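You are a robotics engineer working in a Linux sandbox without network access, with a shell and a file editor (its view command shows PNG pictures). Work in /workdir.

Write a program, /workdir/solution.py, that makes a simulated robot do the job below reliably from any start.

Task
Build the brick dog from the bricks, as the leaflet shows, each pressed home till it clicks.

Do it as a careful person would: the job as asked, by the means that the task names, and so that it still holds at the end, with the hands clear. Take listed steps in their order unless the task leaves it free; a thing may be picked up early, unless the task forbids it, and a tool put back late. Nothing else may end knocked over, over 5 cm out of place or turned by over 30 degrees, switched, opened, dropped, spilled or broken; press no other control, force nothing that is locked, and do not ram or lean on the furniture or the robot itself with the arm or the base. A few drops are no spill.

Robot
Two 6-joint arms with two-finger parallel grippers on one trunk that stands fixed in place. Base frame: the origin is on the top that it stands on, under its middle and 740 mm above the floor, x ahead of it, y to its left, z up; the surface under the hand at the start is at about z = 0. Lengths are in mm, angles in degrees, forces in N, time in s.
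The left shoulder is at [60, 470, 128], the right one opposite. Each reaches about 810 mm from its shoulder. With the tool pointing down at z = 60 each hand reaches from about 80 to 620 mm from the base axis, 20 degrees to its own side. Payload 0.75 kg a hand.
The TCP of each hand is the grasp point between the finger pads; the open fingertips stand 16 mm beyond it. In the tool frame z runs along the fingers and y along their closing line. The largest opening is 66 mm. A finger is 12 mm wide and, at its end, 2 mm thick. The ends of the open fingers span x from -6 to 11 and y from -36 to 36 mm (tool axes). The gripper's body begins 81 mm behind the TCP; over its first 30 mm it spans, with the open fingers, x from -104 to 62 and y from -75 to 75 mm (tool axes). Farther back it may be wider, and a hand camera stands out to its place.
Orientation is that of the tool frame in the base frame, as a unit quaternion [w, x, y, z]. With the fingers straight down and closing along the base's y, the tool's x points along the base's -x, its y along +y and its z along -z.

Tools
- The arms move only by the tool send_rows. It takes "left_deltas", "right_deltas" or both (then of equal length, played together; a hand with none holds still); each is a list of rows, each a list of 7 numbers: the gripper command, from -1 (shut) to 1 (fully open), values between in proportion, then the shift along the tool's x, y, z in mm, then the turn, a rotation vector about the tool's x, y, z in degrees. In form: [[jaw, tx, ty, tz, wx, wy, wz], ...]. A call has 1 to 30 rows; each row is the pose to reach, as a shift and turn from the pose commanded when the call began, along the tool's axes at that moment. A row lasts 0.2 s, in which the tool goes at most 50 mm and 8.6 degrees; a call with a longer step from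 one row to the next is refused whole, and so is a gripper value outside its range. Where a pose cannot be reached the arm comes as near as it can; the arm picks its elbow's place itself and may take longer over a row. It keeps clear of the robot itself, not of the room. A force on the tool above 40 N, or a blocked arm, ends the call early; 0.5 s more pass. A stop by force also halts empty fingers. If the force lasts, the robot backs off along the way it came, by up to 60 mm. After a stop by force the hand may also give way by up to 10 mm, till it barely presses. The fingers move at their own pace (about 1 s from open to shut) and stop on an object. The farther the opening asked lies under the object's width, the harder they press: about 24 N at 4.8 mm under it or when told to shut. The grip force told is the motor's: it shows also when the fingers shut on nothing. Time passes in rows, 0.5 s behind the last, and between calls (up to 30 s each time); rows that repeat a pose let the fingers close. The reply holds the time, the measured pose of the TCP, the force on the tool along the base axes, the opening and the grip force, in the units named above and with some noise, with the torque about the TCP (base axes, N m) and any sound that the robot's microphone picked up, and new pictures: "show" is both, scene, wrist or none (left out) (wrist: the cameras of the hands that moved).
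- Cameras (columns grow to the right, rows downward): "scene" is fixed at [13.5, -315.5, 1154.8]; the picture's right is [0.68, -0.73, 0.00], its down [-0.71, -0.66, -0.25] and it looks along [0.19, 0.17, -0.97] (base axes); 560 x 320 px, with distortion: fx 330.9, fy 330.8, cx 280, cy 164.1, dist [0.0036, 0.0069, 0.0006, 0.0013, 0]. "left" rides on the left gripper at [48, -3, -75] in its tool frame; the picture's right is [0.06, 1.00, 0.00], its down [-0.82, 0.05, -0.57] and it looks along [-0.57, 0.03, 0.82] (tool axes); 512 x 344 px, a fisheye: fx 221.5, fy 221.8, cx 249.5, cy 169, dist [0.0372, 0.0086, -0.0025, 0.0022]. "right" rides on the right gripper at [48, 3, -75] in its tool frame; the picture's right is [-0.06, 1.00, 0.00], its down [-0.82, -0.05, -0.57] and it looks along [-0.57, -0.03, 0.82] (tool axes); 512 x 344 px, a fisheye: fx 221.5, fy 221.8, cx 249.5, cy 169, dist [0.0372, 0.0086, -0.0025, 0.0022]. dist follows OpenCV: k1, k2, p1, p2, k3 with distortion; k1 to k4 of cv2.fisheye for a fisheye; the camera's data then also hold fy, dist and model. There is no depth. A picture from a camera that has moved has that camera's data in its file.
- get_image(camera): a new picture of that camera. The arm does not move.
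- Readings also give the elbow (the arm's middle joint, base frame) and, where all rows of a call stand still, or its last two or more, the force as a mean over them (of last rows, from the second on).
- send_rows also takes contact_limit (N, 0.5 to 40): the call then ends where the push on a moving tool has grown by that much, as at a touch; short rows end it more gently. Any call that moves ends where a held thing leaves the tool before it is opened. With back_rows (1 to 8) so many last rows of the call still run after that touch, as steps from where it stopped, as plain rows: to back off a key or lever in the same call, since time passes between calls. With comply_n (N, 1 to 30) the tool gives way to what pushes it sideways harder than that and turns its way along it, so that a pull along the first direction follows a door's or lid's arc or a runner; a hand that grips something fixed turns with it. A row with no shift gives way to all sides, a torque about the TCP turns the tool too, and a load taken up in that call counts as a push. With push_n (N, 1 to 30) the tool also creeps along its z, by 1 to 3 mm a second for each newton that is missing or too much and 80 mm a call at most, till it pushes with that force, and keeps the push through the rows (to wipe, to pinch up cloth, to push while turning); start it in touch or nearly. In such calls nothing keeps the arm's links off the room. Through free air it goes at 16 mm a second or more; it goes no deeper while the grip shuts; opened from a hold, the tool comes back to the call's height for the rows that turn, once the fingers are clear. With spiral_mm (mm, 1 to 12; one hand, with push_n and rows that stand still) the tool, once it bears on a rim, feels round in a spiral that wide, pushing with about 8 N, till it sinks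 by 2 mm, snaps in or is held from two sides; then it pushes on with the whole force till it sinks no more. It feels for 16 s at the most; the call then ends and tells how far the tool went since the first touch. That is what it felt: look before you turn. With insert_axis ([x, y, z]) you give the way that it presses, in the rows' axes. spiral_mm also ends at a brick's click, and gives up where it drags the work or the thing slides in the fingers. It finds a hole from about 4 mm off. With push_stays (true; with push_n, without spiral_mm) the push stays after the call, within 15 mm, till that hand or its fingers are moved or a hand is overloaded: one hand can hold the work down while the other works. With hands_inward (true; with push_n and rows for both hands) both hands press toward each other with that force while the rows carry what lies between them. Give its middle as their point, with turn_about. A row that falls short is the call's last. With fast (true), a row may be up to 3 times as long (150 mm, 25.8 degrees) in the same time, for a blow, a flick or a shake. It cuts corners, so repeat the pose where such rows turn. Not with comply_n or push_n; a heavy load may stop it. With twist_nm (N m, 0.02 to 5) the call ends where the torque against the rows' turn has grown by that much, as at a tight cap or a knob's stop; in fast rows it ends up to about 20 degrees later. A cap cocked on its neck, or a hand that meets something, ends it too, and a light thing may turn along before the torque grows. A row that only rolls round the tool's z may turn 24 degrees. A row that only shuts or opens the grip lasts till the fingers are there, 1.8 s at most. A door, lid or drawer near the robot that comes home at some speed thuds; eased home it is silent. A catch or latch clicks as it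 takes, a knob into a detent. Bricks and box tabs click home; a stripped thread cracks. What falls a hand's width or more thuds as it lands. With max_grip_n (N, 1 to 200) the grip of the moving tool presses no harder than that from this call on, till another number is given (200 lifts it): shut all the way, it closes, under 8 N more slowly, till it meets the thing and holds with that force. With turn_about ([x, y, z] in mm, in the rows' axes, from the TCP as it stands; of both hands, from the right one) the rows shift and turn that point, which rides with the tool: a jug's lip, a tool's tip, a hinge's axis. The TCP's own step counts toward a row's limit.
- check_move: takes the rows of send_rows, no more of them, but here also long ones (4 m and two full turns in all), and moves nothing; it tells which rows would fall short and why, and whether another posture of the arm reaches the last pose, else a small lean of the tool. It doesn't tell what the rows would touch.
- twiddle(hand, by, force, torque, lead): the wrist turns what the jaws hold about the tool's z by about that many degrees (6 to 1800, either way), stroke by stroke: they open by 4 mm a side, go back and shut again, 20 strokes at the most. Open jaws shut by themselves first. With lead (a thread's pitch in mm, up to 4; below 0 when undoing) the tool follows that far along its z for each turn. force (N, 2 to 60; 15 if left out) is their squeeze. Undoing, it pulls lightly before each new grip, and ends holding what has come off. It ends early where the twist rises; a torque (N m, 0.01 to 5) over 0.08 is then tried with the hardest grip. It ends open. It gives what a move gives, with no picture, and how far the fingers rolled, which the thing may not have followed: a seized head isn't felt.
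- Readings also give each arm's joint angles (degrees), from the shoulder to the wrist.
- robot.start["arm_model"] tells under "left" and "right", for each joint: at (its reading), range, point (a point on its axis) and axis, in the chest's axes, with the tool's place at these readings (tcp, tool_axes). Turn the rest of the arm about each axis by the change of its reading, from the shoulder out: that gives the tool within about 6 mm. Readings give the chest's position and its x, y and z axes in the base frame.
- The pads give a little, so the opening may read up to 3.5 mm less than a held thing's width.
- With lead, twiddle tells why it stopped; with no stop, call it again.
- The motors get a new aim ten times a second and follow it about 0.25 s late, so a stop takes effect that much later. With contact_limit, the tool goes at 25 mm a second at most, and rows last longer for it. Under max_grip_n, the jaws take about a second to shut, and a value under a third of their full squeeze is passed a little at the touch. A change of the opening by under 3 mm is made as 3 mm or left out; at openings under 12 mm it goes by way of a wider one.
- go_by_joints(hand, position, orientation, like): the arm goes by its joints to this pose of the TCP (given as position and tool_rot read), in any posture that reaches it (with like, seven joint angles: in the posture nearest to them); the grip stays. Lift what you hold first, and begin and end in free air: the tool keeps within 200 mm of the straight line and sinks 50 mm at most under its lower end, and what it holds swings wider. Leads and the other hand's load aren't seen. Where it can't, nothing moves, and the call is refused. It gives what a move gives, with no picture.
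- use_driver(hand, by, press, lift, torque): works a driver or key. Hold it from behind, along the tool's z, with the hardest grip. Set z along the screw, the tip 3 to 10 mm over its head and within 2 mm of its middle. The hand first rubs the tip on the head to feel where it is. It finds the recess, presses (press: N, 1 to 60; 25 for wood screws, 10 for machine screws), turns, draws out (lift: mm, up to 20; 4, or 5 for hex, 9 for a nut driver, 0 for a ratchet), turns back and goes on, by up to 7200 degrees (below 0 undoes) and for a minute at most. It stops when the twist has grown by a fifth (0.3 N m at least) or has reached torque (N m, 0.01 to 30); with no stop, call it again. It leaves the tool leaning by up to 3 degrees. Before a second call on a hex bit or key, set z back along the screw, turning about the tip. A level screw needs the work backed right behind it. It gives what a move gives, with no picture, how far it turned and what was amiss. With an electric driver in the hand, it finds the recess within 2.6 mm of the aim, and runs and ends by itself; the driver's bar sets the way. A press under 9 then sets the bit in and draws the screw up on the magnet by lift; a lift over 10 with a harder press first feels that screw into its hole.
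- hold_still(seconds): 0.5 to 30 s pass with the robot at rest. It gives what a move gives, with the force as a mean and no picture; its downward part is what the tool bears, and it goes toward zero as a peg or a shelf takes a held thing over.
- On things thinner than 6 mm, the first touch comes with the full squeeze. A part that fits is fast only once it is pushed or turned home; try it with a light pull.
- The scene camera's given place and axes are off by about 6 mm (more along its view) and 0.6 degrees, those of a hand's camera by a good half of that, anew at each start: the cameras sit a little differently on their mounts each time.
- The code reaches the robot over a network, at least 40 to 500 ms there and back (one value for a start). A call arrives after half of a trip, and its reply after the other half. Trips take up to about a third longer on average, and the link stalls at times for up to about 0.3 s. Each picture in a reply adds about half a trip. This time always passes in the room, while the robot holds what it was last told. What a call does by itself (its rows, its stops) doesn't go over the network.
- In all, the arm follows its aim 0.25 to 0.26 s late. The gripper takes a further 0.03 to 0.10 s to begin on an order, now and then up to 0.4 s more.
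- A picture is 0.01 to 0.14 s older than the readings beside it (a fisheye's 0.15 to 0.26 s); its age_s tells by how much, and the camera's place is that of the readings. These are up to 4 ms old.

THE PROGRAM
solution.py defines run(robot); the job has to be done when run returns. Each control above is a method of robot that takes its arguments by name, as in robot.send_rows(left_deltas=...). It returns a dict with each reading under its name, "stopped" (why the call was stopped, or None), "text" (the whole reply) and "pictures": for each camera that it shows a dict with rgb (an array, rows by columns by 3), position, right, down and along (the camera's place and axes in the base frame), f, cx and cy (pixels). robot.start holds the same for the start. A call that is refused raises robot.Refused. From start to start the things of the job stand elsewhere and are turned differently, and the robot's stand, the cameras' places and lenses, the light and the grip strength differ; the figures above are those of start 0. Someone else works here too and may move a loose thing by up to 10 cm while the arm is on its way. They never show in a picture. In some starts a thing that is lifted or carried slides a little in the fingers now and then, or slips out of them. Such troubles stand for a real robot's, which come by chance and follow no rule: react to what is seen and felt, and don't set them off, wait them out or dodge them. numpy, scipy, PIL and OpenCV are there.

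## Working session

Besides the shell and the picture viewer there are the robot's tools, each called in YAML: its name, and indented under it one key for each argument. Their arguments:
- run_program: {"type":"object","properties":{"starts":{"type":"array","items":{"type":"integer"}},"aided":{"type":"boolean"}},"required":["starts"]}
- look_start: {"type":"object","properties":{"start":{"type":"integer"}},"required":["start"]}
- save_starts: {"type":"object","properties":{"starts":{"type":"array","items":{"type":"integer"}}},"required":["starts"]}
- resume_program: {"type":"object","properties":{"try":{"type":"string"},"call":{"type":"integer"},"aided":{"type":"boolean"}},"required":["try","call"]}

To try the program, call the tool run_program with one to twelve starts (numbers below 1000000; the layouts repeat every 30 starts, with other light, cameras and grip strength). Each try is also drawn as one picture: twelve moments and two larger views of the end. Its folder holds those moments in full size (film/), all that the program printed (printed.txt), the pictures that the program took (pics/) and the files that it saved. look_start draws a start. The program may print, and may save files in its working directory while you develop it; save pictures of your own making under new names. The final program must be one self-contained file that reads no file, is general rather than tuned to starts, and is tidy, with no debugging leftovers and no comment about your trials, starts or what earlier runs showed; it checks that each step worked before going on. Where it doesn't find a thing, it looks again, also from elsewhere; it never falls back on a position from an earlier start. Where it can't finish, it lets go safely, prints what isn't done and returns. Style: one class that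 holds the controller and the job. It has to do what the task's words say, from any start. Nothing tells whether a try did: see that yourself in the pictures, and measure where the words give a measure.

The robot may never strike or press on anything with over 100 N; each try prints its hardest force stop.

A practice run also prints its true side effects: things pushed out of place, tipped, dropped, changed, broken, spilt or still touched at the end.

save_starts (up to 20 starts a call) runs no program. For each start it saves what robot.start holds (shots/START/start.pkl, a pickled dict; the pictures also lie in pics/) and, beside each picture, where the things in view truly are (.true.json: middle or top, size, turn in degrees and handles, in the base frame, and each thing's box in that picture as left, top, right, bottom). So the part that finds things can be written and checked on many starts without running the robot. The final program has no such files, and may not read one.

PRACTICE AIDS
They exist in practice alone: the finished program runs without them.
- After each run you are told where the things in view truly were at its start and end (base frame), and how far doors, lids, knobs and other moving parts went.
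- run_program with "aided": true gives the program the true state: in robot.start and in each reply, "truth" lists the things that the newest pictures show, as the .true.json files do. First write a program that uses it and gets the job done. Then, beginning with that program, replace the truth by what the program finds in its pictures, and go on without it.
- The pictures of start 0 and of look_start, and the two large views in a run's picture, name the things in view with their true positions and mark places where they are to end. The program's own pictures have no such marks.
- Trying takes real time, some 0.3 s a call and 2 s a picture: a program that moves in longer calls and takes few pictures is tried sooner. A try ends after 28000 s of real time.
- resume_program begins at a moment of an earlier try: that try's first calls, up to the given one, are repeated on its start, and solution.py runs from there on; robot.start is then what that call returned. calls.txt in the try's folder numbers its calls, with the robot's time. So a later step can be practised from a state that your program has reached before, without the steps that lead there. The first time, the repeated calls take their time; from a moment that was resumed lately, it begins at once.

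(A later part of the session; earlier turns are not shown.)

```bash
cd /workdir && wc final.py && sed -n 1,520p final.py
```

```text
  2219  14737 116662 final.py
"""Builds the brick dog of the leaflet on its base plate, with the hand cameras as the only guide. Units: mm, degrees, N."""
import re
from functools import lru_cache
from itertools import islice, product
from types import SimpleNamespace as Record

import cv2
import numpy as np
from scipy.ndimage import gaussian_filter
from scipy.spatial import ConvexHull
from scipy.spatial.transform import Rotation

PITCH, BRICK, PLATE, GAP = 16.0, 19.2, 6.4, 0.1
STUD_HEIGHT, STUD_RADIUS, STUD_BORE, SLOPE_LIP, WALL = 4.3, 4.7, 2.9, 6.7, 2.6
KINDS = {  # colour, studs along and across, height, form
    'base': ('green', 12, 6, PLATE, 'box'),
    'red round': ('red', 2, 2, BRICK, 'round'),
    'white 2x4': ('white', 4, 2, BRICK, 'box'),
    'white 2x8': ('white', 8, 2, BRICK, 'box'),
    'white 1x2': ('white', 1, 2, BRICK, 'box'),
    'orange 2x2': ('orange', 2, 2, BRICK, 'box'),
    'orange 2x3': ('orange', 3, 2, BRICK, 'box'),
    'orange 2x4': ('orange', 4, 2, BRICK, 'box'),
    'orange slope': ('orange', 2, 2, BRICK, 'slope'),
    'black 2x3': ('black', 3, 2, BRICK, 'box'),
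    'black round': ('black', 2, 2, PLATE, 'round'),
    'black slope': ('black', 2, 2, BRICK, 'slope'),
    'blue plate': ('blue', 3, 2, PLATE, 'box'),
}

COLOURS = {  # linear RGB, as a multiple of the table's wood
    'wood': (1.0, 1.0, 1.0), 'green': (0.04, 0.58, 0.22), 'white': (1.3, 1.9, 3.3), 'orange': (1.3, 0.42, 0.035),
    'red': (0.66, 0.045, 0.035), 'blue': (0.02, 0.15, 1.38), 'black': (0.04, 0.052, 0.085),
}
GLARE = (0.53, 1.0, 2.3)
CHANNEL = {name: i for i, name in enumerate(COLOURS)}
TABLE_LOW, TABLE_STEP, TABLE_SIZE = np.array([-3.6, -3.6, -5.0]), np.array([0.05, 0.05, 0.25]), np.array([144, 144, 28])


def pose(position=(0, 0, 0), rotation=None):
    T = np.eye(4)
    T[:3, 3] = position
    if rotation is not None:
        T[:3, :3] = rotation
    return T


def turn(x=0.0, y=0.0, z=0.0):
    return Rotation.from_rotvec([x, y, z], degrees=True).as_matrix()


def flat(x, y, z, yaw):
    return pose((x, y, z), turn(z=yaw))


def inverse(T):
    return pose(-T[:3, :3].T @ T[:3, 3], T[:3, :3].T)


def apply(T, points):
    return points @ T[:3, :3].T + T[:3, 3]


def from_twist(v):
    return pose(v[:3], turn(*v[3:]))


def to_twist(T):
    return np.r_[T[:3, 3], Rotation.from_matrix(T[:3, :3]).as_rotvec(degrees=True)]


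def unit(v):
    return v / np.maximum(np.linalg.norm(v, axis=-1, keepdims=True), 1e-9)


def project(view, p):
    x, y, z = p[..., 0], p[..., 1], p[..., 2]
    k = view.dist
    if view.fisheye:
        r = np.hypot(x, y) + 1e-9
        a = np.arctan2(r, z)
        a2 = a * a
        s = a * (1 + a2 * (k[0] + a2 * (k[1] + a2 * (k[2] + a2 * k[3])))) / r
        u, v = x * s, y * s
    else:
        z = np.maximum(z, 1.0)
        x, y = x / z, y / z
        r2 = np.minimum(x * x + y * y, 4.0)
        s = 1 + r2 * (k[0] + r2 * (k[1] + r2 * k[4]))
        u = x * s + 2 * k[2] * x * y + k[3] * (r2 + 2 * x * x)
        v = y * s + k[2] * (r2 + 2 * y * y) + 2 * k[3] * x * y
    return np.stack([view.K[0, 0] * u + view.K[0, 2], view.K[1, 1] * v + view.K[1, 2]], -1)


def rays(view, uv):
    undistort = cv2.fisheye.undistortPoints if view.fisheye else cv2.undistortPoints
    n = undistort(np.asarray(uv, float).reshape(-1, 1, 2), view.K, view.dist).reshape(-1, 2)
    return unit(np.c_[n, np.ones(len(n))])


def colour_cell(relative):
    logs = np.log(relative)
    key = np.stack([logs[..., 0] - logs[..., 1], logs[..., 2] - logs[..., 1], logs.mean(-1)], -1)
    cell = np.clip(((key - TABLE_LOW) / TABLE_STEP).astype(int), 0, TABLE_SIZE - 1)
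    return np.ravel_multi_index(tuple(np.moveaxis(cell, -1, 0)), TABLE_SIZE)


@lru_cache(None)
def colour_table():
    rng, count, layers = np.random.default_rng(0), 200000, []
    for name, albedo in COLOURS.items():
        wood = name == 'wood'
        light = np.where(rng.random(count) < (0.8 if wood else 0.5), rng.normal(0, 0.3, count), rng.normal(-0.8, 0.55, count))
        shade = np.exp(light[:, None] + np.minimum(light, 0.3)[:, None] * np.array([-0.1, 0, 0.16]))
        if name == 'black':  # its sides mirror the table
            shade *= np.exp(np.maximum(rng.uniform(-1.2, 1.2, (count, 1)), 0) * [0.45, 0, -0.8])
        gloss = np.exp(np.minimum(rng.normal(-4.5, 1.2 if wood else 2.1, count) + light, -1.7 if wood else 0.5))
        value = shade * albedo + gloss[:, None] * GLARE
        value *= np.exp(rng.normal(0, 0.05, (count, 1)) * [-0.5, 0, 1] + rng.normal(0, 0.02, (count, 3)))
        value = np.maximum(value + rng.normal(0, 0.003, (count, 3)) * [0.5, 1, 2.5], 0) + np.array([0.001, 0.002, 0.005])
        cells = np.bincount(colour_cell(value), minlength=TABLE_SIZE.prod()).reshape(TABLE_SIZE).astype(np.float32)
        layers.append((gaussian_filter(cells, 0.7) + 0.02 * gaussian_filter(cells, (3, 3, 1.5)) + 1e-5) * (3 if wood else 1))
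    table = np.stack(layers, -1).reshape(-1, len(COLOURS))
    return table / table.sum(1, keepdims=True)


def colour_maps(view):
    linear = (cv2.GaussianBlur(view.rgb.astype(np.float32), (0, 0), 0.6) / 255 + 0.02) ** 2.2
    x, y = np.meshgrid(np.arange(0, 520, 8.0), np.arange(-640, 400, 8.0))
    uv = project(view, apply(inverse(view.camera), np.c_[x.ravel(), y.ravel(), np.zeros(x.size)]))
    uv = np.vstack([uv, np.mgrid[130:390:8, 10:150:8].reshape(2, -1).T]) if view.fisheye else uv
    pixels = sample(linear, uv[sample(view.usable, uv, cv2.INTER_NEAREST) > 0])
    pixels = pixels[pixels[:, 1] > 0.03]
    chroma = np.log(pixels[:, ::2] / pixels[:, 1:2])
    centre = np.log([1.9, 0.4])
    for radius in (0.35, 0.2, 0.15):
        near = np.linalg.norm(chroma - centre, axis=1) < radius
        if near.sum() < 10:
            break
        centre = np.median(chroma[near], 0)
    level = np.median(pixels[near, 1]) if near.any() else 0.18
    wood = level * np.exp([centre[0], 0, centre[1]])
    chances = colour_table()[colour_cell(linear / wood)]
    return [np.ascontiguousarray(chances[..., k]) for k in range(len(COLOURS))]


def make_view(picture, camera=None):
    axes = np.array([picture['right'], picture['down'], picture['along']], float).T
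    view = Record(rgb=np.ascontiguousarray(picture['rgb'][..., :3]), fisheye=picture.get('model') == 'fisheye',
                  dist=np.array(picture.get('dist', np.zeros(5)), float),
                  K=np.array([[picture['f'], 0, picture['cx']], [0, picture.get('fy', picture['f']), picture['cy']], [0, 0, 1.0]]),
                  camera=pose(picture['position'], Rotation.from_matrix(axes).as_matrix()) if camera is None else camera)
    tone = cv2.GaussianBlur(np.sqrt(view.rgb.astype(np.float32) + 8) * 20, (0, 0), 0.6)
    view.gx = cv2.Scharr(tone, cv2.CV_32F, 1, 0) / 32
    view.gy = cv2.Scharr(tone, cv2.CV_32F, 0, 1) / 32
    h, w = view.rgb.shape[:2]
    view.usable = np.zeros((h, w), np.uint8)
    view.usable[2:-2, 2:-2] = 1
    if view.fisheye:
        v, u = np.mgrid[:h, :w]
        view.usable[np.hypot(u - picture['cx'], v - picture['cy']) > 255] = 0
    view.colour = colour_maps(view)
    return view


def sample(image, uv, mode=cv2.INTER_LINEAR):
    if uv.size == 0:
        return np.zeros(uv.shape[:-1] + image.shape[2:], image.dtype)
    grid = uv.reshape(-1, uv.shape[-2], 2).astype(np.float32)
    out = cv2.remap(image, grid, None, mode, borderMode=cv2.BORDER_CONSTANT)
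    return out.reshape(uv.shape[:-1] + image.shape[2:])


def ring(radius, z, count):
    a = (np.arange(count) + 0.5) * 2 * np.pi / count
    out = np.c_[np.cos(a), np.sin(a), np.zeros(count)]
    return out * radius + [0, 0, z], np.c_[-out[:, 1], out[:, 0], out[:, 2]], out


def line(a, b, spacing=1.6):
    a, b = np.array(a, float), np.array(b, float)
    length = np.linalg.norm(b - a)
    count = max(1, int((length - 2) / spacing))
    s = (length / 2 + (np.arange(count) - (count - 1) / 2) * spacing) / length
    return a + s[:, None] * (b - a), np.tile((b - a) / length, (count, 1))


def joined(curves):
    """Points and tangents of several curves as one."""
    return tuple(np.vstack(column) for column in zip(*curves))


@lru_cache(None)
def shape(kind):
    """A piece's faces and edges; the origin is in the middle of its underside, and a slope falls toward x."""
    colour, nx, ny, height, form = KINDS[kind]
    a, b = nx * PITCH / 2 - GAP, ny * PITCH / 2 - GAP
    studs = np.array([[(i - (nx - 1) / 2) * PITCH, (j - (ny - 1) / 2) * PITCH, height]
                      for i in range(1 if form == 'slope' else nx) for j in range(ny)])
    planes = [[0, 0, 1, height], [0, 0, -1, 0]]
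    if form == 'round':
        edges = [ring(a, z, 60)[:2] for z in (0, height)]
        planes += [[*n, a] for n in ring(a, 0, 24)[2]]
        corners = np.vstack([ring(a, z, 24)[0] for z in (0, height)])
        hollow = [ring(a - WALL, 0, 50)[:2]]
    else:
        side = [(-a, 0), (a, 0), (a, height), (-a, height)]
        planes += [[1, 0, 0, a], [-1, 0, 0, a], [0, 1, 0, b], [0, -1, 0, b]]
        if form == 'slope':
            side[2:3] = [(a, SLOPE_LIP), (0, height)]
            n = unit(np.array([height - SLOPE_LIP, 0, a]))
            planes.append([*n, n[2] * height])
        edges = [line((x, -b, z), (x, b, z)) for x, z in side]
        edges += [line((p[0], y, p[1]), (q[0], y, q[1])) for y in (-b, b) for p, q in zip(side, side[1:] + side[:1])]
        corners = np.array([(x, y, z) for x, z in side for y in (-b, b)])
        inner = np.array([(1, 1, 0), (-1, 1, 0), (-1, -1, 0), (1, -1, 0)]) * [a - WALL, b - WALL, 0]
        hollow = [line(p, q) for p, q in zip(inner, np.roll(inner, 1, 0))]
        tubes = [ring(radius, 0, 14) for radius in (STUD_RADIUS, PITCH / np.sqrt(2) - STUD_RADIUS)]
        hollow += [(p + [(i - nx / 2) * PITCH, 0, 0], t) for i in range(1, nx) for p, t, _ in tubes]
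    rings = [ring(STUD_RADIUS, STUD_HEIGHT, 12), ring(STUD_BORE, STUD_HEIGHT, 10), ring(STUD_RADIUS, 0, 12)]
    knobs = [(p + stud, t) for stud in studs for p, t, _ in rings]
    return Record(kind=kind, colour=colour, form=form, height=height, half=np.array([a, b]), studs=studs, corners=corners,
                  planes=np.array(planes, float), edges=joined(edges), knobs=joined(knobs), hollow=joined(hollow))


def behind_solid(planes, points, eye, margin=0.15):
    at_point = points @ planes[:, :3].T - planes[:, 3] + margin
    at_eye = planes[:, :3] @ eye - planes[:, 3] + margin
    slope = at_eye - at_point
    s = -at_point / np.where(np.abs(slope) < 1e-9, 1e-9, slope)
    enter = np.where(slope < 0, s, 0).max(1)
    leave = np.where(slope >= 0, s, 1).min(1)
    return np.maximum(enter, 0) < np.minimum(leave, 1)


def behind_studs(studs, points, eye):
    ray = eye - points
    rise = np.maximum(ray[:, 2], 1e-6)
    low = np.maximum((studs[0, 2] - points[:, 2]) / rise, 0)
    high = (studs[0, 2] + STUD_HEIGHT - 0.1 - points[:, 2]) / rise
    hidden = np.zeros(len(points), bool)
    i = np.flatnonzero(high > low)
    to_stud = studs[None, :, :2] - points[i, None, :2]
    d = ray[i, None, :2]
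    s = np.clip((to_stud * d).sum(2) / ((d * d).sum(2) + 1e-9), low[i, None], high[i, None])
    hidden[i] = (((to_stud - s[..., None] * d) ** 2).sum(2) < (STUD_RADIUS - 0.1) ** 2).any(1)
    return hidden


def visible_edges(view, T, parts, covers=(), details=True):
    """parts, covers: (shape, pose in the model's frame); T: model to camera."""
    eye = inverse(T)[:3, 3]
    curves = []
    for s, place in parts:
        e = apply(inverse(place), eye)
        own = [s.edges] + [s.knobs if unit(e)[2] > -0.3 else s.hollow] * details
        for sign in (-1, 1) if s.form == 'round' else ():
            angle = np.arctan2(e[1], e[0]) + sign * np.arccos(min(1, s.half[0] / (np.hypot(*e[:2]) + 1e-9)))
            x, y = s.half[0] * np.cos(angle), s.half[0] * np.sin(angle)
            own.append(line((x, y, 0), (x, y, s.height)))
        curves += [(apply(place, p), t @ place[:3, :3].T) for p, t in own]
    points, tangents = joined(curves)
    keep = np.flatnonzero(sample(view.usable, project(view, apply(T, points)), cv2.INTER_NEAREST) > 0)
    for s, place in list(parts)[::-1] + list(covers):
        back = inverse(place)
        p, e = apply(back, points[keep]), apply(back, eye)
        hidden = behind_solid(s.planes, p, e)
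        if len(s.studs):
            hidden |= behind_studs(s.studs, p, e)
        keep = keep[~hidden]
    return Record(points=points[keep], tangents=tangents[keep])


def linearise(view, T, edges):
    p = apply(T, edges.points)
    uv = project(view, p)
    J = np.stack([(project(view, p + 0.01 * T[:3, k]) - uv) / 0.01 for k in range(3)], -1)
    t = unit(np.einsum('nij,nj->ni', J, edges.tangents))
    normal = np.c_[-t[:, 1], t[:, 0]]
    row = np.einsum('ni,nij->nj', normal, J)
    return uv, normal, np.c_[row, np.cross(edges.points, row) * np.pi / 180]


def edge_strength(view, uv, normal):
    gx, gy = sample(view.gx, uv), sample(view.gy, uv)
    across = ((gx * normal[..., :1] + gy * normal[..., 1:]) ** 2).sum(-1)
    total = (gx * gx + gy * gy).sum(-1) + 1e-6
    return np.sqrt(across) * across / total


def nearest_edges(view, uv, normal, reach):
    s = np.arange(-reach - 1, reach + 1.01, 0.5)
    g = edge_strength(view, uv[:, None] + s[:, None] * normal[:, None], normal[:, None])
    mid = g[:, 1:-1]
    peak = (mid >= g[:, :-2]) & (mid > g[:, 2:])
    merit = peak * mid / (mid + 8) * np.exp(-0.5 * (s[1:-1] / (0.7 * reach)) ** 2)
    i, k = np.arange(len(uv)), merit.argmax(1)
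    a, b, c = g[i, k], g[i, k + 1], g[i, k + 2]
    offset = s[k + 1] + 0.5 * np.clip((a - c) / (2 * np.minimum(a - 2 * b + c, -1e-6)), -0.5, 0.5)
    return offset, (merit[i, k] > 0) * b * b / (b * b + 25)


def fit_edges(view, T, parts, covers, spread, reaches=(4, 4, 3, 3, 2, 2, 1.5, 1.5, 1.5)):
    """Fits the model to the picture's edges. 'free' and H give the fit without the prior, for the filter."""
    start, stiffness = T, np.diag(1 / np.array(spread, float) ** 2)
    edges = visible_edges(view, T, parts, covers)
    if len(edges.points) < 20:
        return Record(T=T, match=0.0, count=0, uv=np.zeros((0, 2)), merit=np.zeros(0))
    for reach in reaches:
        uv, normal, A = linearise(view, T, edges)
        offset, trust = nearest_edges(view, uv, normal, reach)
        step, H = solve_step(A, offset, trust, stiffness, to_twist(inverse(start) @ T), reach)
        T = T @ from_twist(step)
    merit = trust * np.exp(-0.5 * ((offset - A @ step) / 0.5) ** 2)
    H = H - stiffness + np.eye(6) / 15 ** 2
    free = T @ from_twist(np.linalg.solve(H, stiffness @ to_twist(inverse(start) @ T)))
    return Record(T=T, free=free, H=H, match=float(merit.mean()), count=len(merit), uv=uv, merit=merit)


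def first_colour(parts, eye, directions):
    nearest, colour = np.full(len(directions), np.inf), np.zeros(len(directions), int)
    for s, place in parts:
        back = inverse(place)
        at_eye = s.planes[:, :3] @ apply(back, eye) - s.planes[:, 3]
        slope = directions @ back[:3, :3].T @ s.planes[:, :3].T
        reach = -at_eye / np.where(np.abs(slope) < 1e-9, 1e-9, slope)
        enter, leave = np.where(slope < 0, reach, 0).max(1), np.where(slope >= 0, reach, np.inf).min(1)
        hit = (enter < leave) & (enter < nearest)
        nearest[hit], colour[hit] = enter[hit], CHANNEL.get(s.colour, -1)
    return colour


def colour_borders(view, T, parts, covers=()):
    edges = visible_edges(view, T, parts, covers, details=False)
    eye = inverse(T)[:3, 3]
    side = unit(np.cross(edges.points - eye, edges.tangents)) * 0.8
    plus, minus = (first_colour(list(parts) + list(covers), eye, edges.points + s - eye) for s in (side, -side))
    keep = (plus != minus) & (plus >= 0) & (minus >= 0)
    return Record(points=edges.points[keep], tangents=edges.tangents[keep], plus=plus[keep], minus=minus[keep])


def nearest_borders(view, uv, normal, borders, reach):
    width = 6
    s = np.arange(-reach - width, reach + width + 1.0)
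    path = uv[:, None] + s[:, None] * normal[:, None]
    rows = np.arange(len(uv))
    chances = np.stack([sample(c, path) for c in view.colour]) * sample(view.usable, path, cv2.INTER_NEAREST)
    ahead, behind = chances[borders.plus, rows], chances[borders.minus, rows]
    total = np.cumsum(np.c_[np.zeros(len(uv)), ahead - behind], 1)
    k = np.arange(width, len(s) - width + 1)
    merit = np.minimum(total[:, k + width] - total[:, k], total[:, k - width] - total[:, k]) / width
    place = s[k] - 0.5
    best = (merit * np.exp(-0.5 * (place / (1.2 * reach)) ** 2)).argmax(1)
    return place[best], np.clip(merit[rows, best], 0, 1)


def solve_step(A, offset, trust, stiffness, drift, reach):
    step = np.zeros(6)
    for scale in (reach, reach / 2, reach / 3):
        w = trust / (1 + ((offset - A @ step) / scale) ** 2) ** 2
        H = A.T @ (A * w[:, None]) + stiffness
        step = np.linalg.solve(H, A.T @ (w * offset) - stiffness @ drift)
    return step, H


def fit_borders(view, T, parts, covers=(), spread=(10, 10, 5, 2, 2, 5), reaches=(30, 20, 12, 8, 5, 5)):
    start, stiffness = T, np.diag(1 / np.array(spread, float) ** 2)
    for index, reach in enumerate(reaches):
        if index % 2 == 0:
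            borders = colour_borders(view, T, parts, covers)
        if len(borders.points) < 8:
            return Record(T=T, match=0.0)
        uv, normal, A = linearise(view, T, borders)
        offset, trust = nearest_borders(view, uv, normal, borders, reach)
        step, _ = solve_step(A, offset, trust / reach, stiffness, to_twist(inverse(start) @ T), reach)
        T = T @ from_twist(step)
    return Record(T=T, match=float(np.mean(trust * np.exp(-0.5 * ((offset - A @ step) / 2) ** 2))))


TIP_FRONT, TIP_BACK, TIP_OUTER = (8.0, -0.07, 16.0), (-1.8, -0.07, 16.0), (8.0, 1.6, 16.0)
ROOT_BACK, ROOT_OUTER = (-27.7, 7.1, -55.0), (18.0, 24.3, -35.0)
FINGER_HULLS = (
    [(8.6, 0.1, 16.6), (-2.6, 0.1, 16.6), (8.6, 2.3, 16.6), (-2.6, 2.3, 16.6), (-29, 6.5, -55), (23, 3, -48), (21, 31, -48), (-29, 40, -55)],
    [(x, y, z) for x, z in ((17, -27), (31, -34), (40, -60), (-30, -60)) for y in (4, 90)],
)


@lru_cache(None)
def finger_shapes():
    shapes = []
    for corners in FINGER_HULLS:
        for side in (-1, 1):
            faces = np.unique(ConvexHull(np.array(corners, float) * [1, side, 1]).equations.round(5), axis=0)
            shapes.append((Record(planes=faces * [1, 1, 1, -1], studs=(), colour='finger'), side))
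    return shapes


def finger_covers(tool, width):
    return [(s, tool @ pose((0, side * width / 2, 0))) for s, side in finger_shapes()]


def fit_fingers(view, T, width):
    lines = [line(TIP_FRONT, TIP_BACK, 0.4)]
    for tip, root in ((TIP_BACK, ROOT_BACK), (TIP_OUTER, ROOT_OUTER)):
        lines.append(line(tip, np.add(tip, 0.8 * np.subtract(root, tip))))
    points, tangents = joined(lines)
    points = points + [0, width / 2, 0]
    edges = Record(points=np.vstack([points, points * [1, -1, 1]]), tangents=np.vstack([tangents, tangents * [1, -1, 1]]))
    stiffness, fits = np.diag(1 / np.array([8, 8, 8, 0.3, 0.3, 0.3]) ** 2), []
    for shift in [(x, y, z) for x in (-5, 0, 5) for y in (-3, 3) for z in (-7, 0, 7)]:
        guess = T @ pose(shift)
        for reach in (10, 10, 8, 6, 4, 3, 2, 2, 1.5):
            uv, normal, A = linearise(view, guess, edges)
            offset, trust = nearest_edges(view, uv, normal, reach)
            step, _ = solve_step(A, offset, trust, stiffness, to_twist(inverse(T) @ guess), reach)
            guess = guess @ from_twist(step)
        fits.append(Record(T=guess, match=float(np.mean(trust * np.exp(-0.5 * ((offset - A @ step) / 0.5) ** 2)))))
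    return max(fits, key=lambda f: f.match)


# Kinematics of an arm; its third joint is fixed

JOINTS = [0, 1, 3, 4, 5, 6]
OPENING, WRIST, STRETCH, ELBOW = 66.0, 200.0, 602.0, 52.0
DOWN = np.diag([-1.0, 1.0, -1.0])


def quaternion_pose(position, q):
    return pose(position, Rotation.from_quat([q[1], q[2], q[3], q[0]]).as_matrix())


def heading(T):
    return np.degrees(np.arctan2(T[1, 0], T[0, 0]))


def wrap(angle, period=360.0):
    return (angle + period / 2) % period - period / 2


def make_chain(data, chest):
    points = apply(chest, np.array(data['point'], float)[JOINTS])
    axes = unit(np.array(data['axis'], float)[JOINTS] @ chest[:3, :3].T)
    crosses = np.array([np.cross(np.eye(3), a) for a in axes])
    tool = chest @ pose(data['tcp'], Rotation.from_matrix(np.array(data['tool_axes'], float).T).as_matrix())
    return Record(points=points, axes=axes, crosses=crosses, tool=tool, shoulder=points[1],
                  at=np.array(data['at'], float)[JOINTS], limits=np.array(data['range'], float)[JOINTS])


def forward(chain, q):
    R, p, points, axes = np.eye(3), np.zeros(3), np.empty((6, 3)), np.empty((6, 3))
    for k, angle in enumerate(np.radians(q - chain.at)):
        points[k], axes[k] = R @ chain.points[k] + p, R @ chain.axes[k]
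        R = R @ (np.eye(3) + np.sin(angle) * chain.crosses[k] + (1 - np.cos(angle)) * chain.crosses[k] @ chain.crosses[k])
        p = points[k] - R @ chain.points[k]
    T = pose(p, R) @ chain.tool
    return T, np.vstack([np.cross(axes, T[:3, 3] - points).T * np.pi / 180, axes.T])


def elbow_of(chain, q):
    swing, lean = (turn(*axis * angle) for axis, angle in zip(chain.axes[:2], q - chain.at))
    return chain.shoulder + swing @ lean @ (chain.points[2] - chain.shoulder)


def pose_gap(target, T):
    return np.r_[target[:3, 3] - T[:3, 3], Rotation.from_matrix(target[:3, :3] @ T[:3, :3].T).as_rotvec(degrees=True)]


def solve_joints(chain, target, seed=None):
    if seed is None:
        def bearing(T):
            return np.degrees(np.arctan2(*(T[:3, 3] - chain.shoulder)[1::-1]))
        seed = np.array([chain.at[0], 0, 90, 0, 90, 0.0])
        seed[0] = wrap(seed[0] + (bearing(target) - bearing(chain.tool)) * chain.axes[0, 2])
        T, J = forward(chain, seed)
        seed[5] = wrap(heading(target) - heading(T)) * np.sign(J[5, 5])
    q = np.array(seed, float)
    for _ in range(30):
        T, J = forward(chain, q)
        gap = pose_gap(target, T)
        if np.abs(gap).max() < 0.002:
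            return q
        step = np.linalg.solve(J.T @ J + 1e-4 * np.eye(6), J.T @ gap)
        q += step * min(1.0, 20 / np.abs(step).max())
    return None


# Finding things in a picture

COMPASS = np.c_[np.cos(np.arange(24) * np.pi / 12), np.sin(np.arange(24) * np.pi / 12)]
FAMILIES = (('white', 'black'), ('orange',), ('red',), ('blue',))
UP, UPRIGHT = np.array([0.0, 0.0, 1.0]), np.eye(4)


def symmetry(kind):
    s = shape(kind)
    return 360 if s.form == 'slope' else 90 if s.half[0] == s.half[1] else 180


def family(kind):
    return next(colours for colours in FAMILIES if KINDS[kind][0] in colours)


@lru_cache(None)
def hull_points(kind):
    s = shape(kind)
    points = np.vstack([s.corners] + [stud + ring(STUD_RADIUS, STUD_HEIGHT, 6)[0] for stud in s.studs])
    return points[ConvexHull(points).vertices]


def mass_centre(kind):
    s = shape(kind)
    return np.array([-2.5 if s.form == 'slope' else 0, 0, 0.55 * s.height + 1.4])


def middle_of(guess):
    return apply(guess.place, mass_centre(guess.kind))


def resting(kind, rotation, level=0.0):
    """The pose of a turned piece with its middle over the origin and its lowest point on a level."""
```

```bash
cd /workdir && sed -n 520,965p final.py
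```

```text
    """The pose of a turned piece with its middle over the origin and its lowest point on a level."""
    x, y, _ = rotation[:, 2] * shape(kind).height / 2
    return pose((-x, -y, level - (hull_points(kind) @ rotation[2]).min()), rotation)


@lru_cache(None)
def attitudes(kind):
    """All the ways that a fallen piece may be tipped, each with whether it then lies flat on a face."""
    ways = []
    for tilt in range(0, 181, 15):
        step = 15 if 30 < tilt < 150 else 30 if tilt % 180 else 360
        for side in range(0, symmetry(kind), step):
            rotation = turn(y=tilt) @ turn(z=side)
            ways.append((rotation, (shape(kind).planes[:, :3] @ rotation[2]).min() < -0.99))
    return ways


def finger_hulls(width):
    return [(np.array(hull, float) + [0, width / 2, 0]) * [1, side, 1] for hull in FINGER_HULLS for side in (-1, 1)]


def shadow_mask(view, hulls):
    mask, back = np.zeros(view.usable.shape, np.uint8), inverse(view.camera)
    for corners in hulls:
        for face in apply(back, corners)[ConvexHull(corners).simplices]:
            border = np.vstack([np.linspace(a, b, 8) for a, b in zip(face, np.roll(face, -1, 0))])
            if border[:, 2].max() > 0:
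                cv2.fillPoly(mask, [project(view, border).round().astype(np.int32)], 1)
    return mask


def on_level(view, uv, z):
    directions, eye = rays(view, uv) @ view.camera[:3, :3].T, view.camera[:3, 3]
    return eye + directions * ((z - eye[2]) / np.minimum(directions[:, 2:], -0.05))


def is_below(view, point):
    eye = view.camera[:3, 3]
    return np.linalg.norm(point[:2] - eye[:2]) < 1.25 * eye[2] + 20


def patches(view, colours, hidden, widest=None):
    """Outlines of what has one of the colours; with widest (px), without the parts that are wider than that."""
    chance = sum(view.colour[CHANNEL[c]] for c in colours)
    mask = cv2.morphologyEx((chance > 0.5).astype(np.uint8), cv2.MORPH_CLOSE, np.ones((3, 3)))
    mask &= view.usable & (hidden == 0)
    if widest:
        core = cv2.distanceTransform(np.pad(mask, 1, mode='edge'), cv2.DIST_L2, 5)[1:-1, 1:-1] > widest / 2
        mask &= cv2.distanceTransform(1 - core.astype(np.uint8), cv2.DIST_L2, 5) > widest * 0.54 + 1
    mask = cv2.morphologyEx(mask, cv2.MORPH_OPEN, np.ones((3, 3)))
    return [c for c in cv2.findContours(mask, cv2.RETR_EXTERNAL, cv2.CHAIN_APPROX_NONE)[0] if cv2.contourArea(c) > 30]


def sheets(view, hidden):
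    """Outlines of white things that are larger than any brick."""
    return [c for c in patches(view, ('white',), hidden) if np.ptp(on_level(view, c, 0), axis=0).max() > 190]


def sheet_feet(views):
    """Where standing sheets meet the table, as x and the span of y. A shorter edge just before a foot is a brick's.
    Each point of the foot has a doubt, which grows as it is seen more from the side."""
    points = np.zeros((0, 3))
    for view in views:
        bare = view.colour[CHANNEL['wood']] * (view.hidden == 0)
        for outline in sheets(view, view.hidden):
            rim = on_level(view, outline, 0)
            before = project(view, apply(inverse(view.camera), rim - [7, 0, 0]))
            rim[:, 2] = 0.05 * np.abs(rim[:, 1] - view.camera[1, 3])
            points = np.vstack([points, rim[(sample(bare, before) > 0.5) & (np.abs(rim[:, 0] - 520) < 120)]])
    while len(points):
        lines = [points[np.abs(points[:, 0] - x) < 7] for x in range(400, 641, 2)]
        lines = [line[np.argsort(line[:, 1])] for line in lines]
        runs = [run for line in lines for run in np.split(line, np.flatnonzero(np.diff(line[:, 1]) > 140) + 1)]
        run = max(runs, key=lambda run: np.minimum(np.diff(run[:, 1]), 3).sum())
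        if np.minimum(np.diff(run[:, 1]), 3).sum() < 70:
            return
        x, y, doubt = run.T
        yield np.median(x), (y + doubt).min(), (y - doubt).max()
        points = points[(points[:, 1] < run[0, 1] - 20) | (points[:, 1] > run[-1, 1] + 20)]


def table_reach(views, line, outward):
    """How far the bare table goes on from a line of points, in the given direction."""
    points, bare, seen = line + np.arange(0, 500, 5)[:, None, None] * outward, 0, 1e-3
    for view in views:
        uv, clear = project(view, apply(inverse(view.camera), points)), np.float32(view.usable & (view.hidden == 0))
        bare, seen = bare + sample(clear * view.colour[CHANNEL['wood']], uv), seen + sample(clear, uv)
    return 5 * np.argmin(np.r_[(bare / seen).mean(1) > 0.25, False])


def table_corner(views):
    """Where the table ends ahead and to the right."""
    return (520 + table_reach(views, np.linspace((520, -560, 0), (520, 400, 0), 60), np.array([1, 0, 0])),
            -590 - table_reach(views, np.linspace((180, -590, 0), (520, -590, 0), 40), np.array([0, -1, 0])))


def sheet_mask(view, hidden, foot):
    """The pixels of the leaflet; where the x of its foot is known, without a white brick that lies before it."""
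    mask = cv2.drawContours(np.zeros_like(hidden), sheets(view, hidden), -1, 1, cv2.FILLED)
    v, u = np.nonzero(mask)
    if foot and len(u):
        mask[v, u] = on_level(view, np.c_[u, v], 0)[:, 0] > foot - 6
    return mask


def blobs(view, hidden, foot, families=FAMILIES):
    """Coloured patches, with their detail in pixels per mm and their area in square mm.
    'cut' is the share of the outline that something hides; 'sure' tells the directions without."""
    sheet = sheet_mask(view, hidden, foot)
    blocked, beside = (cv2.dilate(mask, np.ones((3, 3), np.uint8)) for mask in (hidden | (1 - view.usable), sheet))
    for colours in families:
        for contour in patches(view, colours, hidden | sheet, 70 * view.K[0, 0] / (view.camera[2, 3] - BRICK)):
            u, v = contour[:, 0].T
            hull, spans, touching = cv2.convexHull(contour), contour[:, 0] @ COMPASS.T, (blocked | beside)[v, u]
            moments, inside = cv2.moments(hull), cv2.fillConvexPoly(np.zeros_like(hidden), hull, 1) > (hidden | sheet)
            centre = np.array([moments['m10'], moments['m01']]) / moments['m00']
            point = on_level(view, centre, 10)[0]
            detail = view.K[0, 0] / np.linalg.norm(point - view.camera[:3, 3])
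            yield Record(colours=colours, shares={c: view.colour[CHANNEL[c]][inside].mean() for c in colours},
                         centre=centre, point=point, detail=detail, area=moments['m00'] / detail ** 2, spans=spans.max(0),
                         sure=touching[spans.argmax(0)] == 0, cut=(blocked[v, u] if foot else touching).mean())


def outline_guesses(view, blob, kind, rest=UPRIGHT):
    """Places and turns at which the silhouette of a piece that rests so fits the blob, with the misfit in mm."""
    s, points, level = shape(kind), apply(rest, hull_points(kind)), abs(rest[2, 2]) > 0.99
    centre = on_level(view, blob.centre, (points[:, 2].min() + points[:, 2].max()) / 2 - 1)[0] * [1, 1, 0]
    yaws = np.arange(0, symmetry(kind) if level else 360, 3.0)
    turns = Rotation.from_rotvec(np.outer(yaws, UP), degrees=True).as_matrix()
    back = inverse(view.camera)
    uv = project(view, apply(back, points @ turns.transpose(0, 2, 1) + centre))
    J = (project(view, apply(back, centre + np.eye(3)[:2])) - project(view, apply(back, centre))).T
    size, weights = np.sqrt(abs(np.linalg.det(J))), np.where(blob.sure, 1.0, 0.1)
    gaps = blob.spans - (uv @ COMPASS.T).max(1) - (1.2 if s.colour == 'black' else 0.3)
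    shifts = np.linalg.lstsq(COMPASS @ J * weights[:, None], (gaps * weights).T, rcond=None)[0].T
    gaps -= shifts @ (COMPASS @ J).T
    gaps = np.where(blob.sure | (gaps > 0), gaps, 0.1 * gaps)
    misfit = np.sqrt(gaps.var(1) + 0.3 * gaps.mean(1) ** 2) / size
    if s.form == 'round' and level:
        chosen = range(0, len(yaws), 5)
    else:
        chosen = np.flatnonzero((misfit <= np.roll(misfit, 1)) & (misfit < np.roll(misfit, -1)))
        chosen = sorted(chosen, key=lambda k: misfit[k])[:2 if level and s.form == 'box' else 4]
    return [Record(kind=kind, misfit=misfit[k], size=size, place=flat(*(centre[:2] + shifts[k]), 0, yaws[k]) @ rest) for k in chosen]


def judge(view, blob, guess, covers, spread, slack=2.5):
    """Fits a guess to the picture's edges, about its middle and along the table's axes, and scores it."""
    s, reach = shape(guess.kind), max(3, slack * guess.size)
    frame = pose(apply(guess.place, UP * s.height / 2))
    part = inverse(frame) @ guess.place
    guess.fit = fit_edges(view, inverse(view.camera) @ frame, [(s, part)], [(c, inverse(frame) @ p) for c, p in covers],
                          spread, (reach, reach, max(3, reach / 2), 2, 2, 1.5, 1.5))
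    guess.place = view.camera @ guess.fit.T @ part
    guess.score = (guess.fit.match - 0.15) * guess.fit.count ** 0.45 - 0.5 * guess.misfit + blob.shares[s.colour]
    return guess


def identify(view, blob, covers, spread):
    """The upright pieces on the table that the blob may be, the likeliest first."""
    guesses = [g for kind in KINDS if blob.shares.get(KINDS[kind][0], 0) > 0.25 for g in outline_guesses(view, blob, kind)]
    blob.misfits = {g.kind: g.misfit for g in sorted(guesses, key=lambda g: -g.misfit)}
    least = min(blob.misfits.values(), default=0)
    guesses = [judge(view, blob, g, covers, spread) for g in guesses
               if g.misfit < min(least + 1.5, 2.8 + 0.03 * shape(g.kind).half[0])]
    return sorted((g for g in guesses if g.fit.match > 0.4), key=lambda g: -g.score)


def fallen_guesses(view, blob, kind, levels, may_lean):
    """The poses, on any of the levels, in which a piece explains the blob best."""
    flats, tipped = [], []
    for (rotation, is_flat), level in product(attitudes(kind), levels):
        if is_flat or may_lean:
            (flats if is_flat else tipped).extend(outline_guesses(view, blob, kind, resting(kind, rotation, level)))
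    flats, tipped = (sorted((g for g in group if g.misfit < 5), key=lambda g: g.misfit)[:40] for group in (flats, tipped))
    for guess in flats:
        judge(view, blob, guess, view.covers, (5, 5, 2, 0.5, 0.5, 5)).leans = False
    for guess in tipped:
        judge(view, blob, guess, view.covers, (5, 5, 4, 8, 8, 6), 3.5).leans = True
    return [g for group in (flats, tipped) for g in sorted(group, key=lambda g: -g.score)[:6] if g.fit.match > 0.25]


def colour_share(view, T, kind, covers, colours):
    """How much of a piece is in view, and how much of that has one of the colours. The covers are in its own frame."""
    s, eye = shape(kind), inverse(T)[:3, 3]
    points = np.vstack([(s.edges[0] - mass_centre(kind)) * scale + mass_centre(kind) for scale in (0.3, 0.6, 0.85)])
    uv = project(view, apply(T, points))
    free = sample(view.usable, uv, cv2.INTER_NEAREST) > 0
    for cover, place in covers:
        free &= ~behind_solid(cover.planes, apply(inverse(place), points), apply(inverse(place), eye))
    return free.mean(), sum(sample(view.colour[CHANNEL[c]], uv[free]).sum() for c in colours) / max(free.sum(), 1)


def refined(views, guess):
    """A guess whose pose is fitted freely to several pictures at once."""
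    start = frame = pose(apply(guess.place, mass_centre(guess.kind)))
    part, stiffness = inverse(start) @ guess.place, np.diag(1 / np.array([4, 4, 4, 8, 8, 8]) ** 2)
    for reach in (8, 8, 6, 6, 4, 4, 3, 3):
        rows = []
        for view in views:
            T, covers = inverse(view.camera) @ frame, [(c, inverse(frame) @ p) for c, p in view.covers]
            uv, normal, A = linearise(view, T, visible_edges(view, T, [(shape(guess.kind), part)], covers))
            rows.append((A, *nearest_edges(view, uv, normal, reach)))
        step, _ = solve_step(*map(np.concatenate, zip(*rows)), stiffness, to_twist(inverse(start) @ frame), reach)
        frame = frame @ from_twist(step)
    return Record(kind=guess.kind, place=frame @ part, leans=True)


def agreement(views, guess):
    """How well one pose of a piece fits several pictures; a picture counts as far as it shows the piece."""
    frame = pose(apply(guess.place, mass_centre(guess.kind)))
    parts, rows = [(shape(guess.kind), inverse(frame) @ guess.place)], []
    for view in views:
        T, covers = inverse(view.camera) @ frame, [(c, inverse(frame) @ p) for c, p in view.covers]
        fit = fit_edges(view, T, parts, covers, (0.7, 0.7, 0.7, 0.5, 0.5, 0.5), (4, 3, 2, 1.5, 1.5))
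        covers = [(c, inverse(guess.place) @ p) for c, p in view.covers]
        seen, share = colour_share(view, fit.T @ parts[0][1], guess.kind, covers, family(guess.kind))
        uv = project(view, apply(fit.T @ parts[0][1], hull_points(guess.kind)))
        around = uv[(uv @ COMPASS.T).argmax(0)] + 5 * COMPASS
        spill = sample(view.colour[CHANNEL[shape(guess.kind).colour]] * (view.covered == 0), around).mean()
        merit = fit.merit[np.unique(np.round(fit.uv / 2), axis=0, return_index=True)[1]]
        rows.append((seen, merit.sum() / max(len(merit), 1) * min(1, share / 0.6) * min(1, 1.15 - spill), len(merit)))
    seen, match, count = np.reshape(rows, (-1, 3)).T
    guess.match = seen @ match / max(seen.sum(), 1.7)
    guess.worth = (guess.match - 0.18 - 0.03 * guess.leans) * count.sum() ** 0.45
    return guess.worth


def plate_guess(view, hidden):
    """Where a rectangle of the base plate's size covers the most green and the least bare table."""
    free = (hidden == 0) & (view.usable > 0)
    green = np.argwhere(free & (view.colour[CHANNEL['green']] > 0.7))[:, ::-1]
    if len(green) < 300:
        return None
    centre, span = np.median(on_level(view, green[::5], PLATE), 0), np.arange(-240, 241, 3.0)
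    grid = np.stack(np.meshgrid(span, span, indexing='ij'), -1)
    worth = ((view.colour[CHANNEL['green']] - view.colour[CHANNEL['wood']]) * free).astype(np.float32)
    best = None
    for yaw in np.arange(0, 180, 3.0):
        points = grid @ turn(z=yaw)[:, :2].T + centre
        cover = sample(worth, project(view, apply(inverse(view.camera), points)))
        sums = cv2.boxFilter(cover, -1, (33, 65), borderType=cv2.BORDER_CONSTANT)
        k = np.unravel_index(sums.argmax(), sums.shape)
        if best is None or sums[k] > best.share:
            best = Record(share=sums[k], x=points[k][0], y=points[k][1], yaw=yaw)
    return best


# The hand's shape, obstacles and grasps

TIP = np.array([3.0, 0.0, 16.0])
BODY_BOXES = (((-35, 35), (-78, 78), (-110, -68)), ((35, 64), (-14, 14), (-100, -62)),
              ((-118, -30), (-28, 28), (-160, -85)), ((-40, 40), (-40, 40), (-245, -110)))
LEAFLET_LEAN, POLE, RAIL_HEIGHT, RAIL_DEPTH = 21.0, 27.0, 182.0, 68.0


def jaw_for(width):
    return float(np.clip(2 * width / OPENING - 1, -1, 1))


def down(x, y, z, yaw):
    return pose((x, y, z), turn(z=yaw) @ DOWN)


def raised(T, lift):
    return pose((0, 0, lift)) @ T


def turned_about(T, pivot, rotation):
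    return pose(pivot, rotation) @ pose(-np.asarray(pivot)) @ T


def box_surface(spans, spacing):
    axes = [np.linspace(low, high, int((high - low) / spacing) + 2) for low, high in spans]
    points = np.stack(np.meshgrid(*axes), -1).reshape(-1, 3)
    return points[np.isclose(points[..., None], np.array(spans)).any((1, 2))]


@lru_cache(None)
def brick_points(kind):
    s = shape(kind)
    return s.corners if s.form == 'round' else box_surface([*np.c_[-s.half, s.half], (0, s.height)], 11)


@lru_cache(None)
def hand_parts():
    corners = np.array(FINGER_HULLS[0])
    tip, root = corners[[0, 1, 3, 2]], corners[[5, 4, 7, 6]]
    rims = [tip + (root - tip) * s for s in np.linspace(0, 1.1, 13) ** 1.5]
    finger = np.vstack([rim + (np.roll(rim, 1, 0) - rim) * s for rim in rims for s in (0, 1 / 3, 2 / 3)])
    return finger, np.vstack([box_surface(spans, 22) for spans in BODY_BOXES])


def hand_points(width):
    finger, body = hand_parts()
    finger = finger + [0, width / 2, 0]
    return np.vstack([finger, finger * [1, -1, 1], body])


def solid(place, half, top, rounding=0.0):
    """An upright box with rounded sides that reaches down without end."""
    return Record(back=inverse(place), half=np.array(half, float), top=top, rounding=rounding)


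TABLE = solid(UPRIGHT, (3000, 3000), -1)


def part_solids(s, place):
    if place[2, 2] < 0.99:
        points = apply(place, hull_points(s.kind))
        centre, size, yaw = cv2.minAreaRect(points[:, :2].astype(np.float32))
        return [solid(flat(*centre, 0, yaw), np.array(size) / 2, points[:, 2].max())]
    rounding = s.half[0] if s.form == 'round' else 0.0
    studs = solid(place @ pose(s.studs.mean(0)), np.ptp(s.studs[:, :2], axis=0) / 2 + STUD_RADIUS, STUD_HEIGHT, STUD_RADIUS)
    return [solid(place, s.half, s.height, rounding), studs]


def leaflet_solid(x, y_from, y_to):
    foot = pose((x - 3, (y_from + y_to) / 2, 0), turn(y=LEAFLET_LEAN))
    return solid(foot @ pose((100, 0, 0)), (100, (y_to - y_from) / 2 + 5), 300)


def wall_solids(x, y):
    """The walls beyond the table's corner, each with its rail that juts out over the table."""
    faces = [pose((x, y, RAIL_HEIGHT), turn(z=yaw) @ turn(y=-90)) for yaw in (0, -90)]
    return [body for face in faces for body in (solid(face, (3000, 3000), 25), solid(face, (35, 3000), RAIL_DEPTH))]


def distances(solids, points):
    """Signed distance from each solid to each point."""
    back = np.array([s.back for s in solids])
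    rounding, top = np.array([[s.rounding, s.top] for s in solids]).T[..., None]
    local = points @ back[:, :3, :3].transpose(0, 2, 1) + back[:, None, :3, 3]
    x, y = np.moveaxis(np.abs(local[..., :2]) - np.array([s.half for s in solids])[:, None], -1, 0) + rounding
    side = np.hypot(np.maximum(x, 0), np.maximum(y, 0)) + np.minimum(np.maximum(x, y), 0) - rounding
    above = local[..., 2] - top
    return np.hypot(np.maximum(side, 0), np.maximum(above, 0)) + np.minimum(np.maximum(side, above), 0)


def rooms(solids, tool, points):
    """Room between each solid and points that ride on the tool; those far from the fingertips need more."""
    return (distances(solids, apply(tool, points)) - 0.05 * np.clip(TIP[2] - points[:, 2], 0, 120)).min(1)


def clearance(solids, tool, points):
    return float(rooms(solids, tool, points).min())


@lru_cache(None)
def grasps(kind):
    """Ways to hold an upright brick, the most upright first. Only from the level ones can it be set on studs.
    Fingers that close askew turn the brick into line."""
    s, ways = shape(kind), []
    skews = (0,) if s.form == 'round' else (0, 24, -24, 40, -40)
    for yaw, skew in product(range(0, 360, 15 if s.form == 'round' else 90), skews):
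        across = 1 if yaw % 180 == 0 or s.form == 'round' else 0
        width, by_lip = 2 * s.half[across], s.form == 'slope' and across == 0
        side = SLOPE_LIP if by_lip else s.height
        span = (width + 14 * abs(np.sin(np.radians(skew)))) / np.cos(np.radians(skew))
        if span > 55 or (abs(skew) > 30 and s.half[1 - across] < 1.4 * s.half[across]):
            continue
        for pitch, roll in product(range(-48, 49, 8), (0, 5, -5, 10, -10)):
            dip = 5.6 * abs(np.sin(np.radians(pitch))) + width / 2 * abs(np.sin(np.radians(roll)))
            height = 7.5 + 0.5 * dip if side == BRICK else 2.0 + 0.7 * dip
            if height > side - (2.2 if roll else 1.4):
                continue
            nearer = np.clip((abs(pitch) - 24) / 3, 0, s.half[1 - across] - 7.9) * np.sign(pitch) * (s.form == 'box')
            centre = pose((-5.5 * across * (s.form == 'slope'), 0, height + 3)) @ down(0, 0, 0, yaw) @ pose((-nearer, 0, 0))
            tool, held = (centre @ pose(rotation=turn(z=-k * skew) @ turn(y=pitch) @ turn(x=k * roll)) @ pose(3 * UP - TIP)
                          for k in (1, 0))
            cost = (pitch / 12) ** 2 + abs(roll) * 0.8 + (skew / 9) ** 2 + 8 * by_lip + (not 20 < width < 40) + 0.5 * (yaw % 90 != 0)
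            ways.append(Record(tool=tool, held=held, width=width, span=span, cost=cost, key=(yaw, skew, pitch, roll),
                               level=roll == skew == 0 and abs(pitch) < 36 and not by_lip))
    return sorted(ways, key=lambda way: way.cost)


def is_level(grip):
    """Whether a brick sits in the fingers so that it can be set on studs."""
    return grip[2, 2] < -0.79 and abs(grip[1, 2]) < 0.07


def landing_cost(kind, up, drop=0.0):
    """How far from upright a brick ends that is let go over the table with this direction of its own pointing up.
    One that lands on its side with energy to spare may roll on to its studs."""
    s = shape(kind)
    normals, points = s.planes[:, :3], hull_points(kind) - mass_centre(kind)
    heights = (points @ normals.T).max(0)
    downs = -unit(up + 0.25 * np.vstack([np.eye(3), -np.eye(3)]))
    faces = (downs @ normals.T / heights).argmax(1)
    cost, height = 10 * (1 + normals[faces, 2]), heights[faces]
    spare, barrier = drop - (points @ up).min() - height, np.hypot(height, s.height - mass_centre(kind)[2]) - height
    return float(np.mean(cost + (cost > 1) * (20 - cost) * np.clip((spare + 0.1) / barrier / 3, 0, 0.8)))


def best_release(kind, grip, width, most=81):
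    """The pose over the table in which to let go of a held brick so that it ends as near upright as the hand allows."""
    hand, options = apply(inverse(grip), hand_points(width + 10)), []
    margins = 0.05 * np.clip(TIP[2] - hand_points(width + 10)[:, 2], 0, 120) - 0.5
    if (hand[:, 2] - margins).min() > -1:
        return Record(lie=UPRIGHT, cost=0.0)
    for pitch, roll in [(p, 0) for p in range(-most, most + 1, 3)] + [(0, r) for r in range(-60, 61, 6) if r]:
        lie = resting(kind, DOWN @ turn(y=pitch, x=roll) @ grip[:3, :3])
        drop = max(0, (margins - apply(lie, hand)[:, 2]).max())
        cost = landing_cost(kind, lie[2, :3], drop) + (drop / 12) ** 2 + (pitch / 70) ** 2 + (roll / 40) ** 2
        options.append(Record(lie=raised(lie, drop), cost=cost))
    return min(options, key=lambda option: option.cost)


@lru_cache(64)
def righting_grasps(kind, up):
    """Ways to hold a brick that has fallen over; first those from which the hand can turn it farthest back."""
    s, points, up, ways = shape(kind), hull_points(kind), unit(np.array(up)), []
    axes = {'box': np.eye(3), 'slope': np.eye(3)[1:], 'round': np.vstack([np.c_[COMPASS[:12], np.zeros(12)], UP])}[s.form]
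    middle = np.array([-6.5 if s.form == 'slope' else 0, 0, s.height / 2])
    for (index, axis), sign, pitch, aside in product(enumerate(axes), (1, -1), range(-48, 49, 8), (0, 1)[:1 + (s.form == 'box')]):
        along = points @ axis
        if np.ptp(along) > 50 or abs(axis @ up) > (0.14 if s.form == 'round' and not axis[2] else 0.5):
            continue
        across, ahead = sign * axis, -unit(up - (up @ axis) * axis)
        forth = np.cross(across, ahead)
        rotation = np.c_[forth, across, ahead] @ turn(y=pitch)
        centre = middle + axis * ((along.min() + along.max()) / 2 - middle @ axis)
        centre = centre - forth * aside * np.sign(pitch) * np.clip(np.ptp(points @ forth) / 2 - 9, 0, 20)
        lowest = (points @ up).min() + 2 + 4 * abs(np.sin(np.radians(pitch)))
        centre = centre + up * max(0, lowest - (centre + 3 * rotation[:, 2]) @ up)
        tool = pose(centre, rotation) @ pose(3 * UP - TIP)
        cost = best_release(kind, inverse(tool), np.ptp(along)).cost + (pitch / 40) ** 2 + 0.3 * aside
        ways.append(Record(tool=tool, held=tool, width=np.ptp(along), span=np.ptp(along) + 2, cost=2 * cost, level=False,
                           key=(index, sign, pitch, aside)))
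    return sorted(ways, key=lambda way: way.cost)


# The leaflet

LEAFLET = (  # piece; its middle in studs from the plate's middle, toward the nose and to the side; its level in plates; its turn
    ('white 2x4', -4, 0, 1, 90), ('white 2x4', 2, 0, 1, 90), ('red round', 5, 0, 1, 0),
    ('orange 2x2', -4, 0, 4, 0), ('orange 2x2', 2, 0, 4, 0),
    ('white 2x8', -1, 0, 7, 0),
    ('orange 2x3', 1.5, 0, 10, 0), ('black 2x3', -1.5, 0, 10, 0), ('orange 2x2', -4, 0, 10, 0),
    ('blue plate', 1.5, 0, 13, 0), ('orange slope', -4, 0, 13, 0),
    ('white 2x4', 2, 0, 14, 0), ('white 1x2', -4.5, 0, 16, 0),
    ('orange 2x4', 1, 0, 17, 90), ('black round', 3, 0, 17, 0),
    ('orange 2x2', 1, 0, 20, 0),
    ('black slope', 1, -2, 20, -90), ('black slope', 1, 2, 20, 90),
)
```

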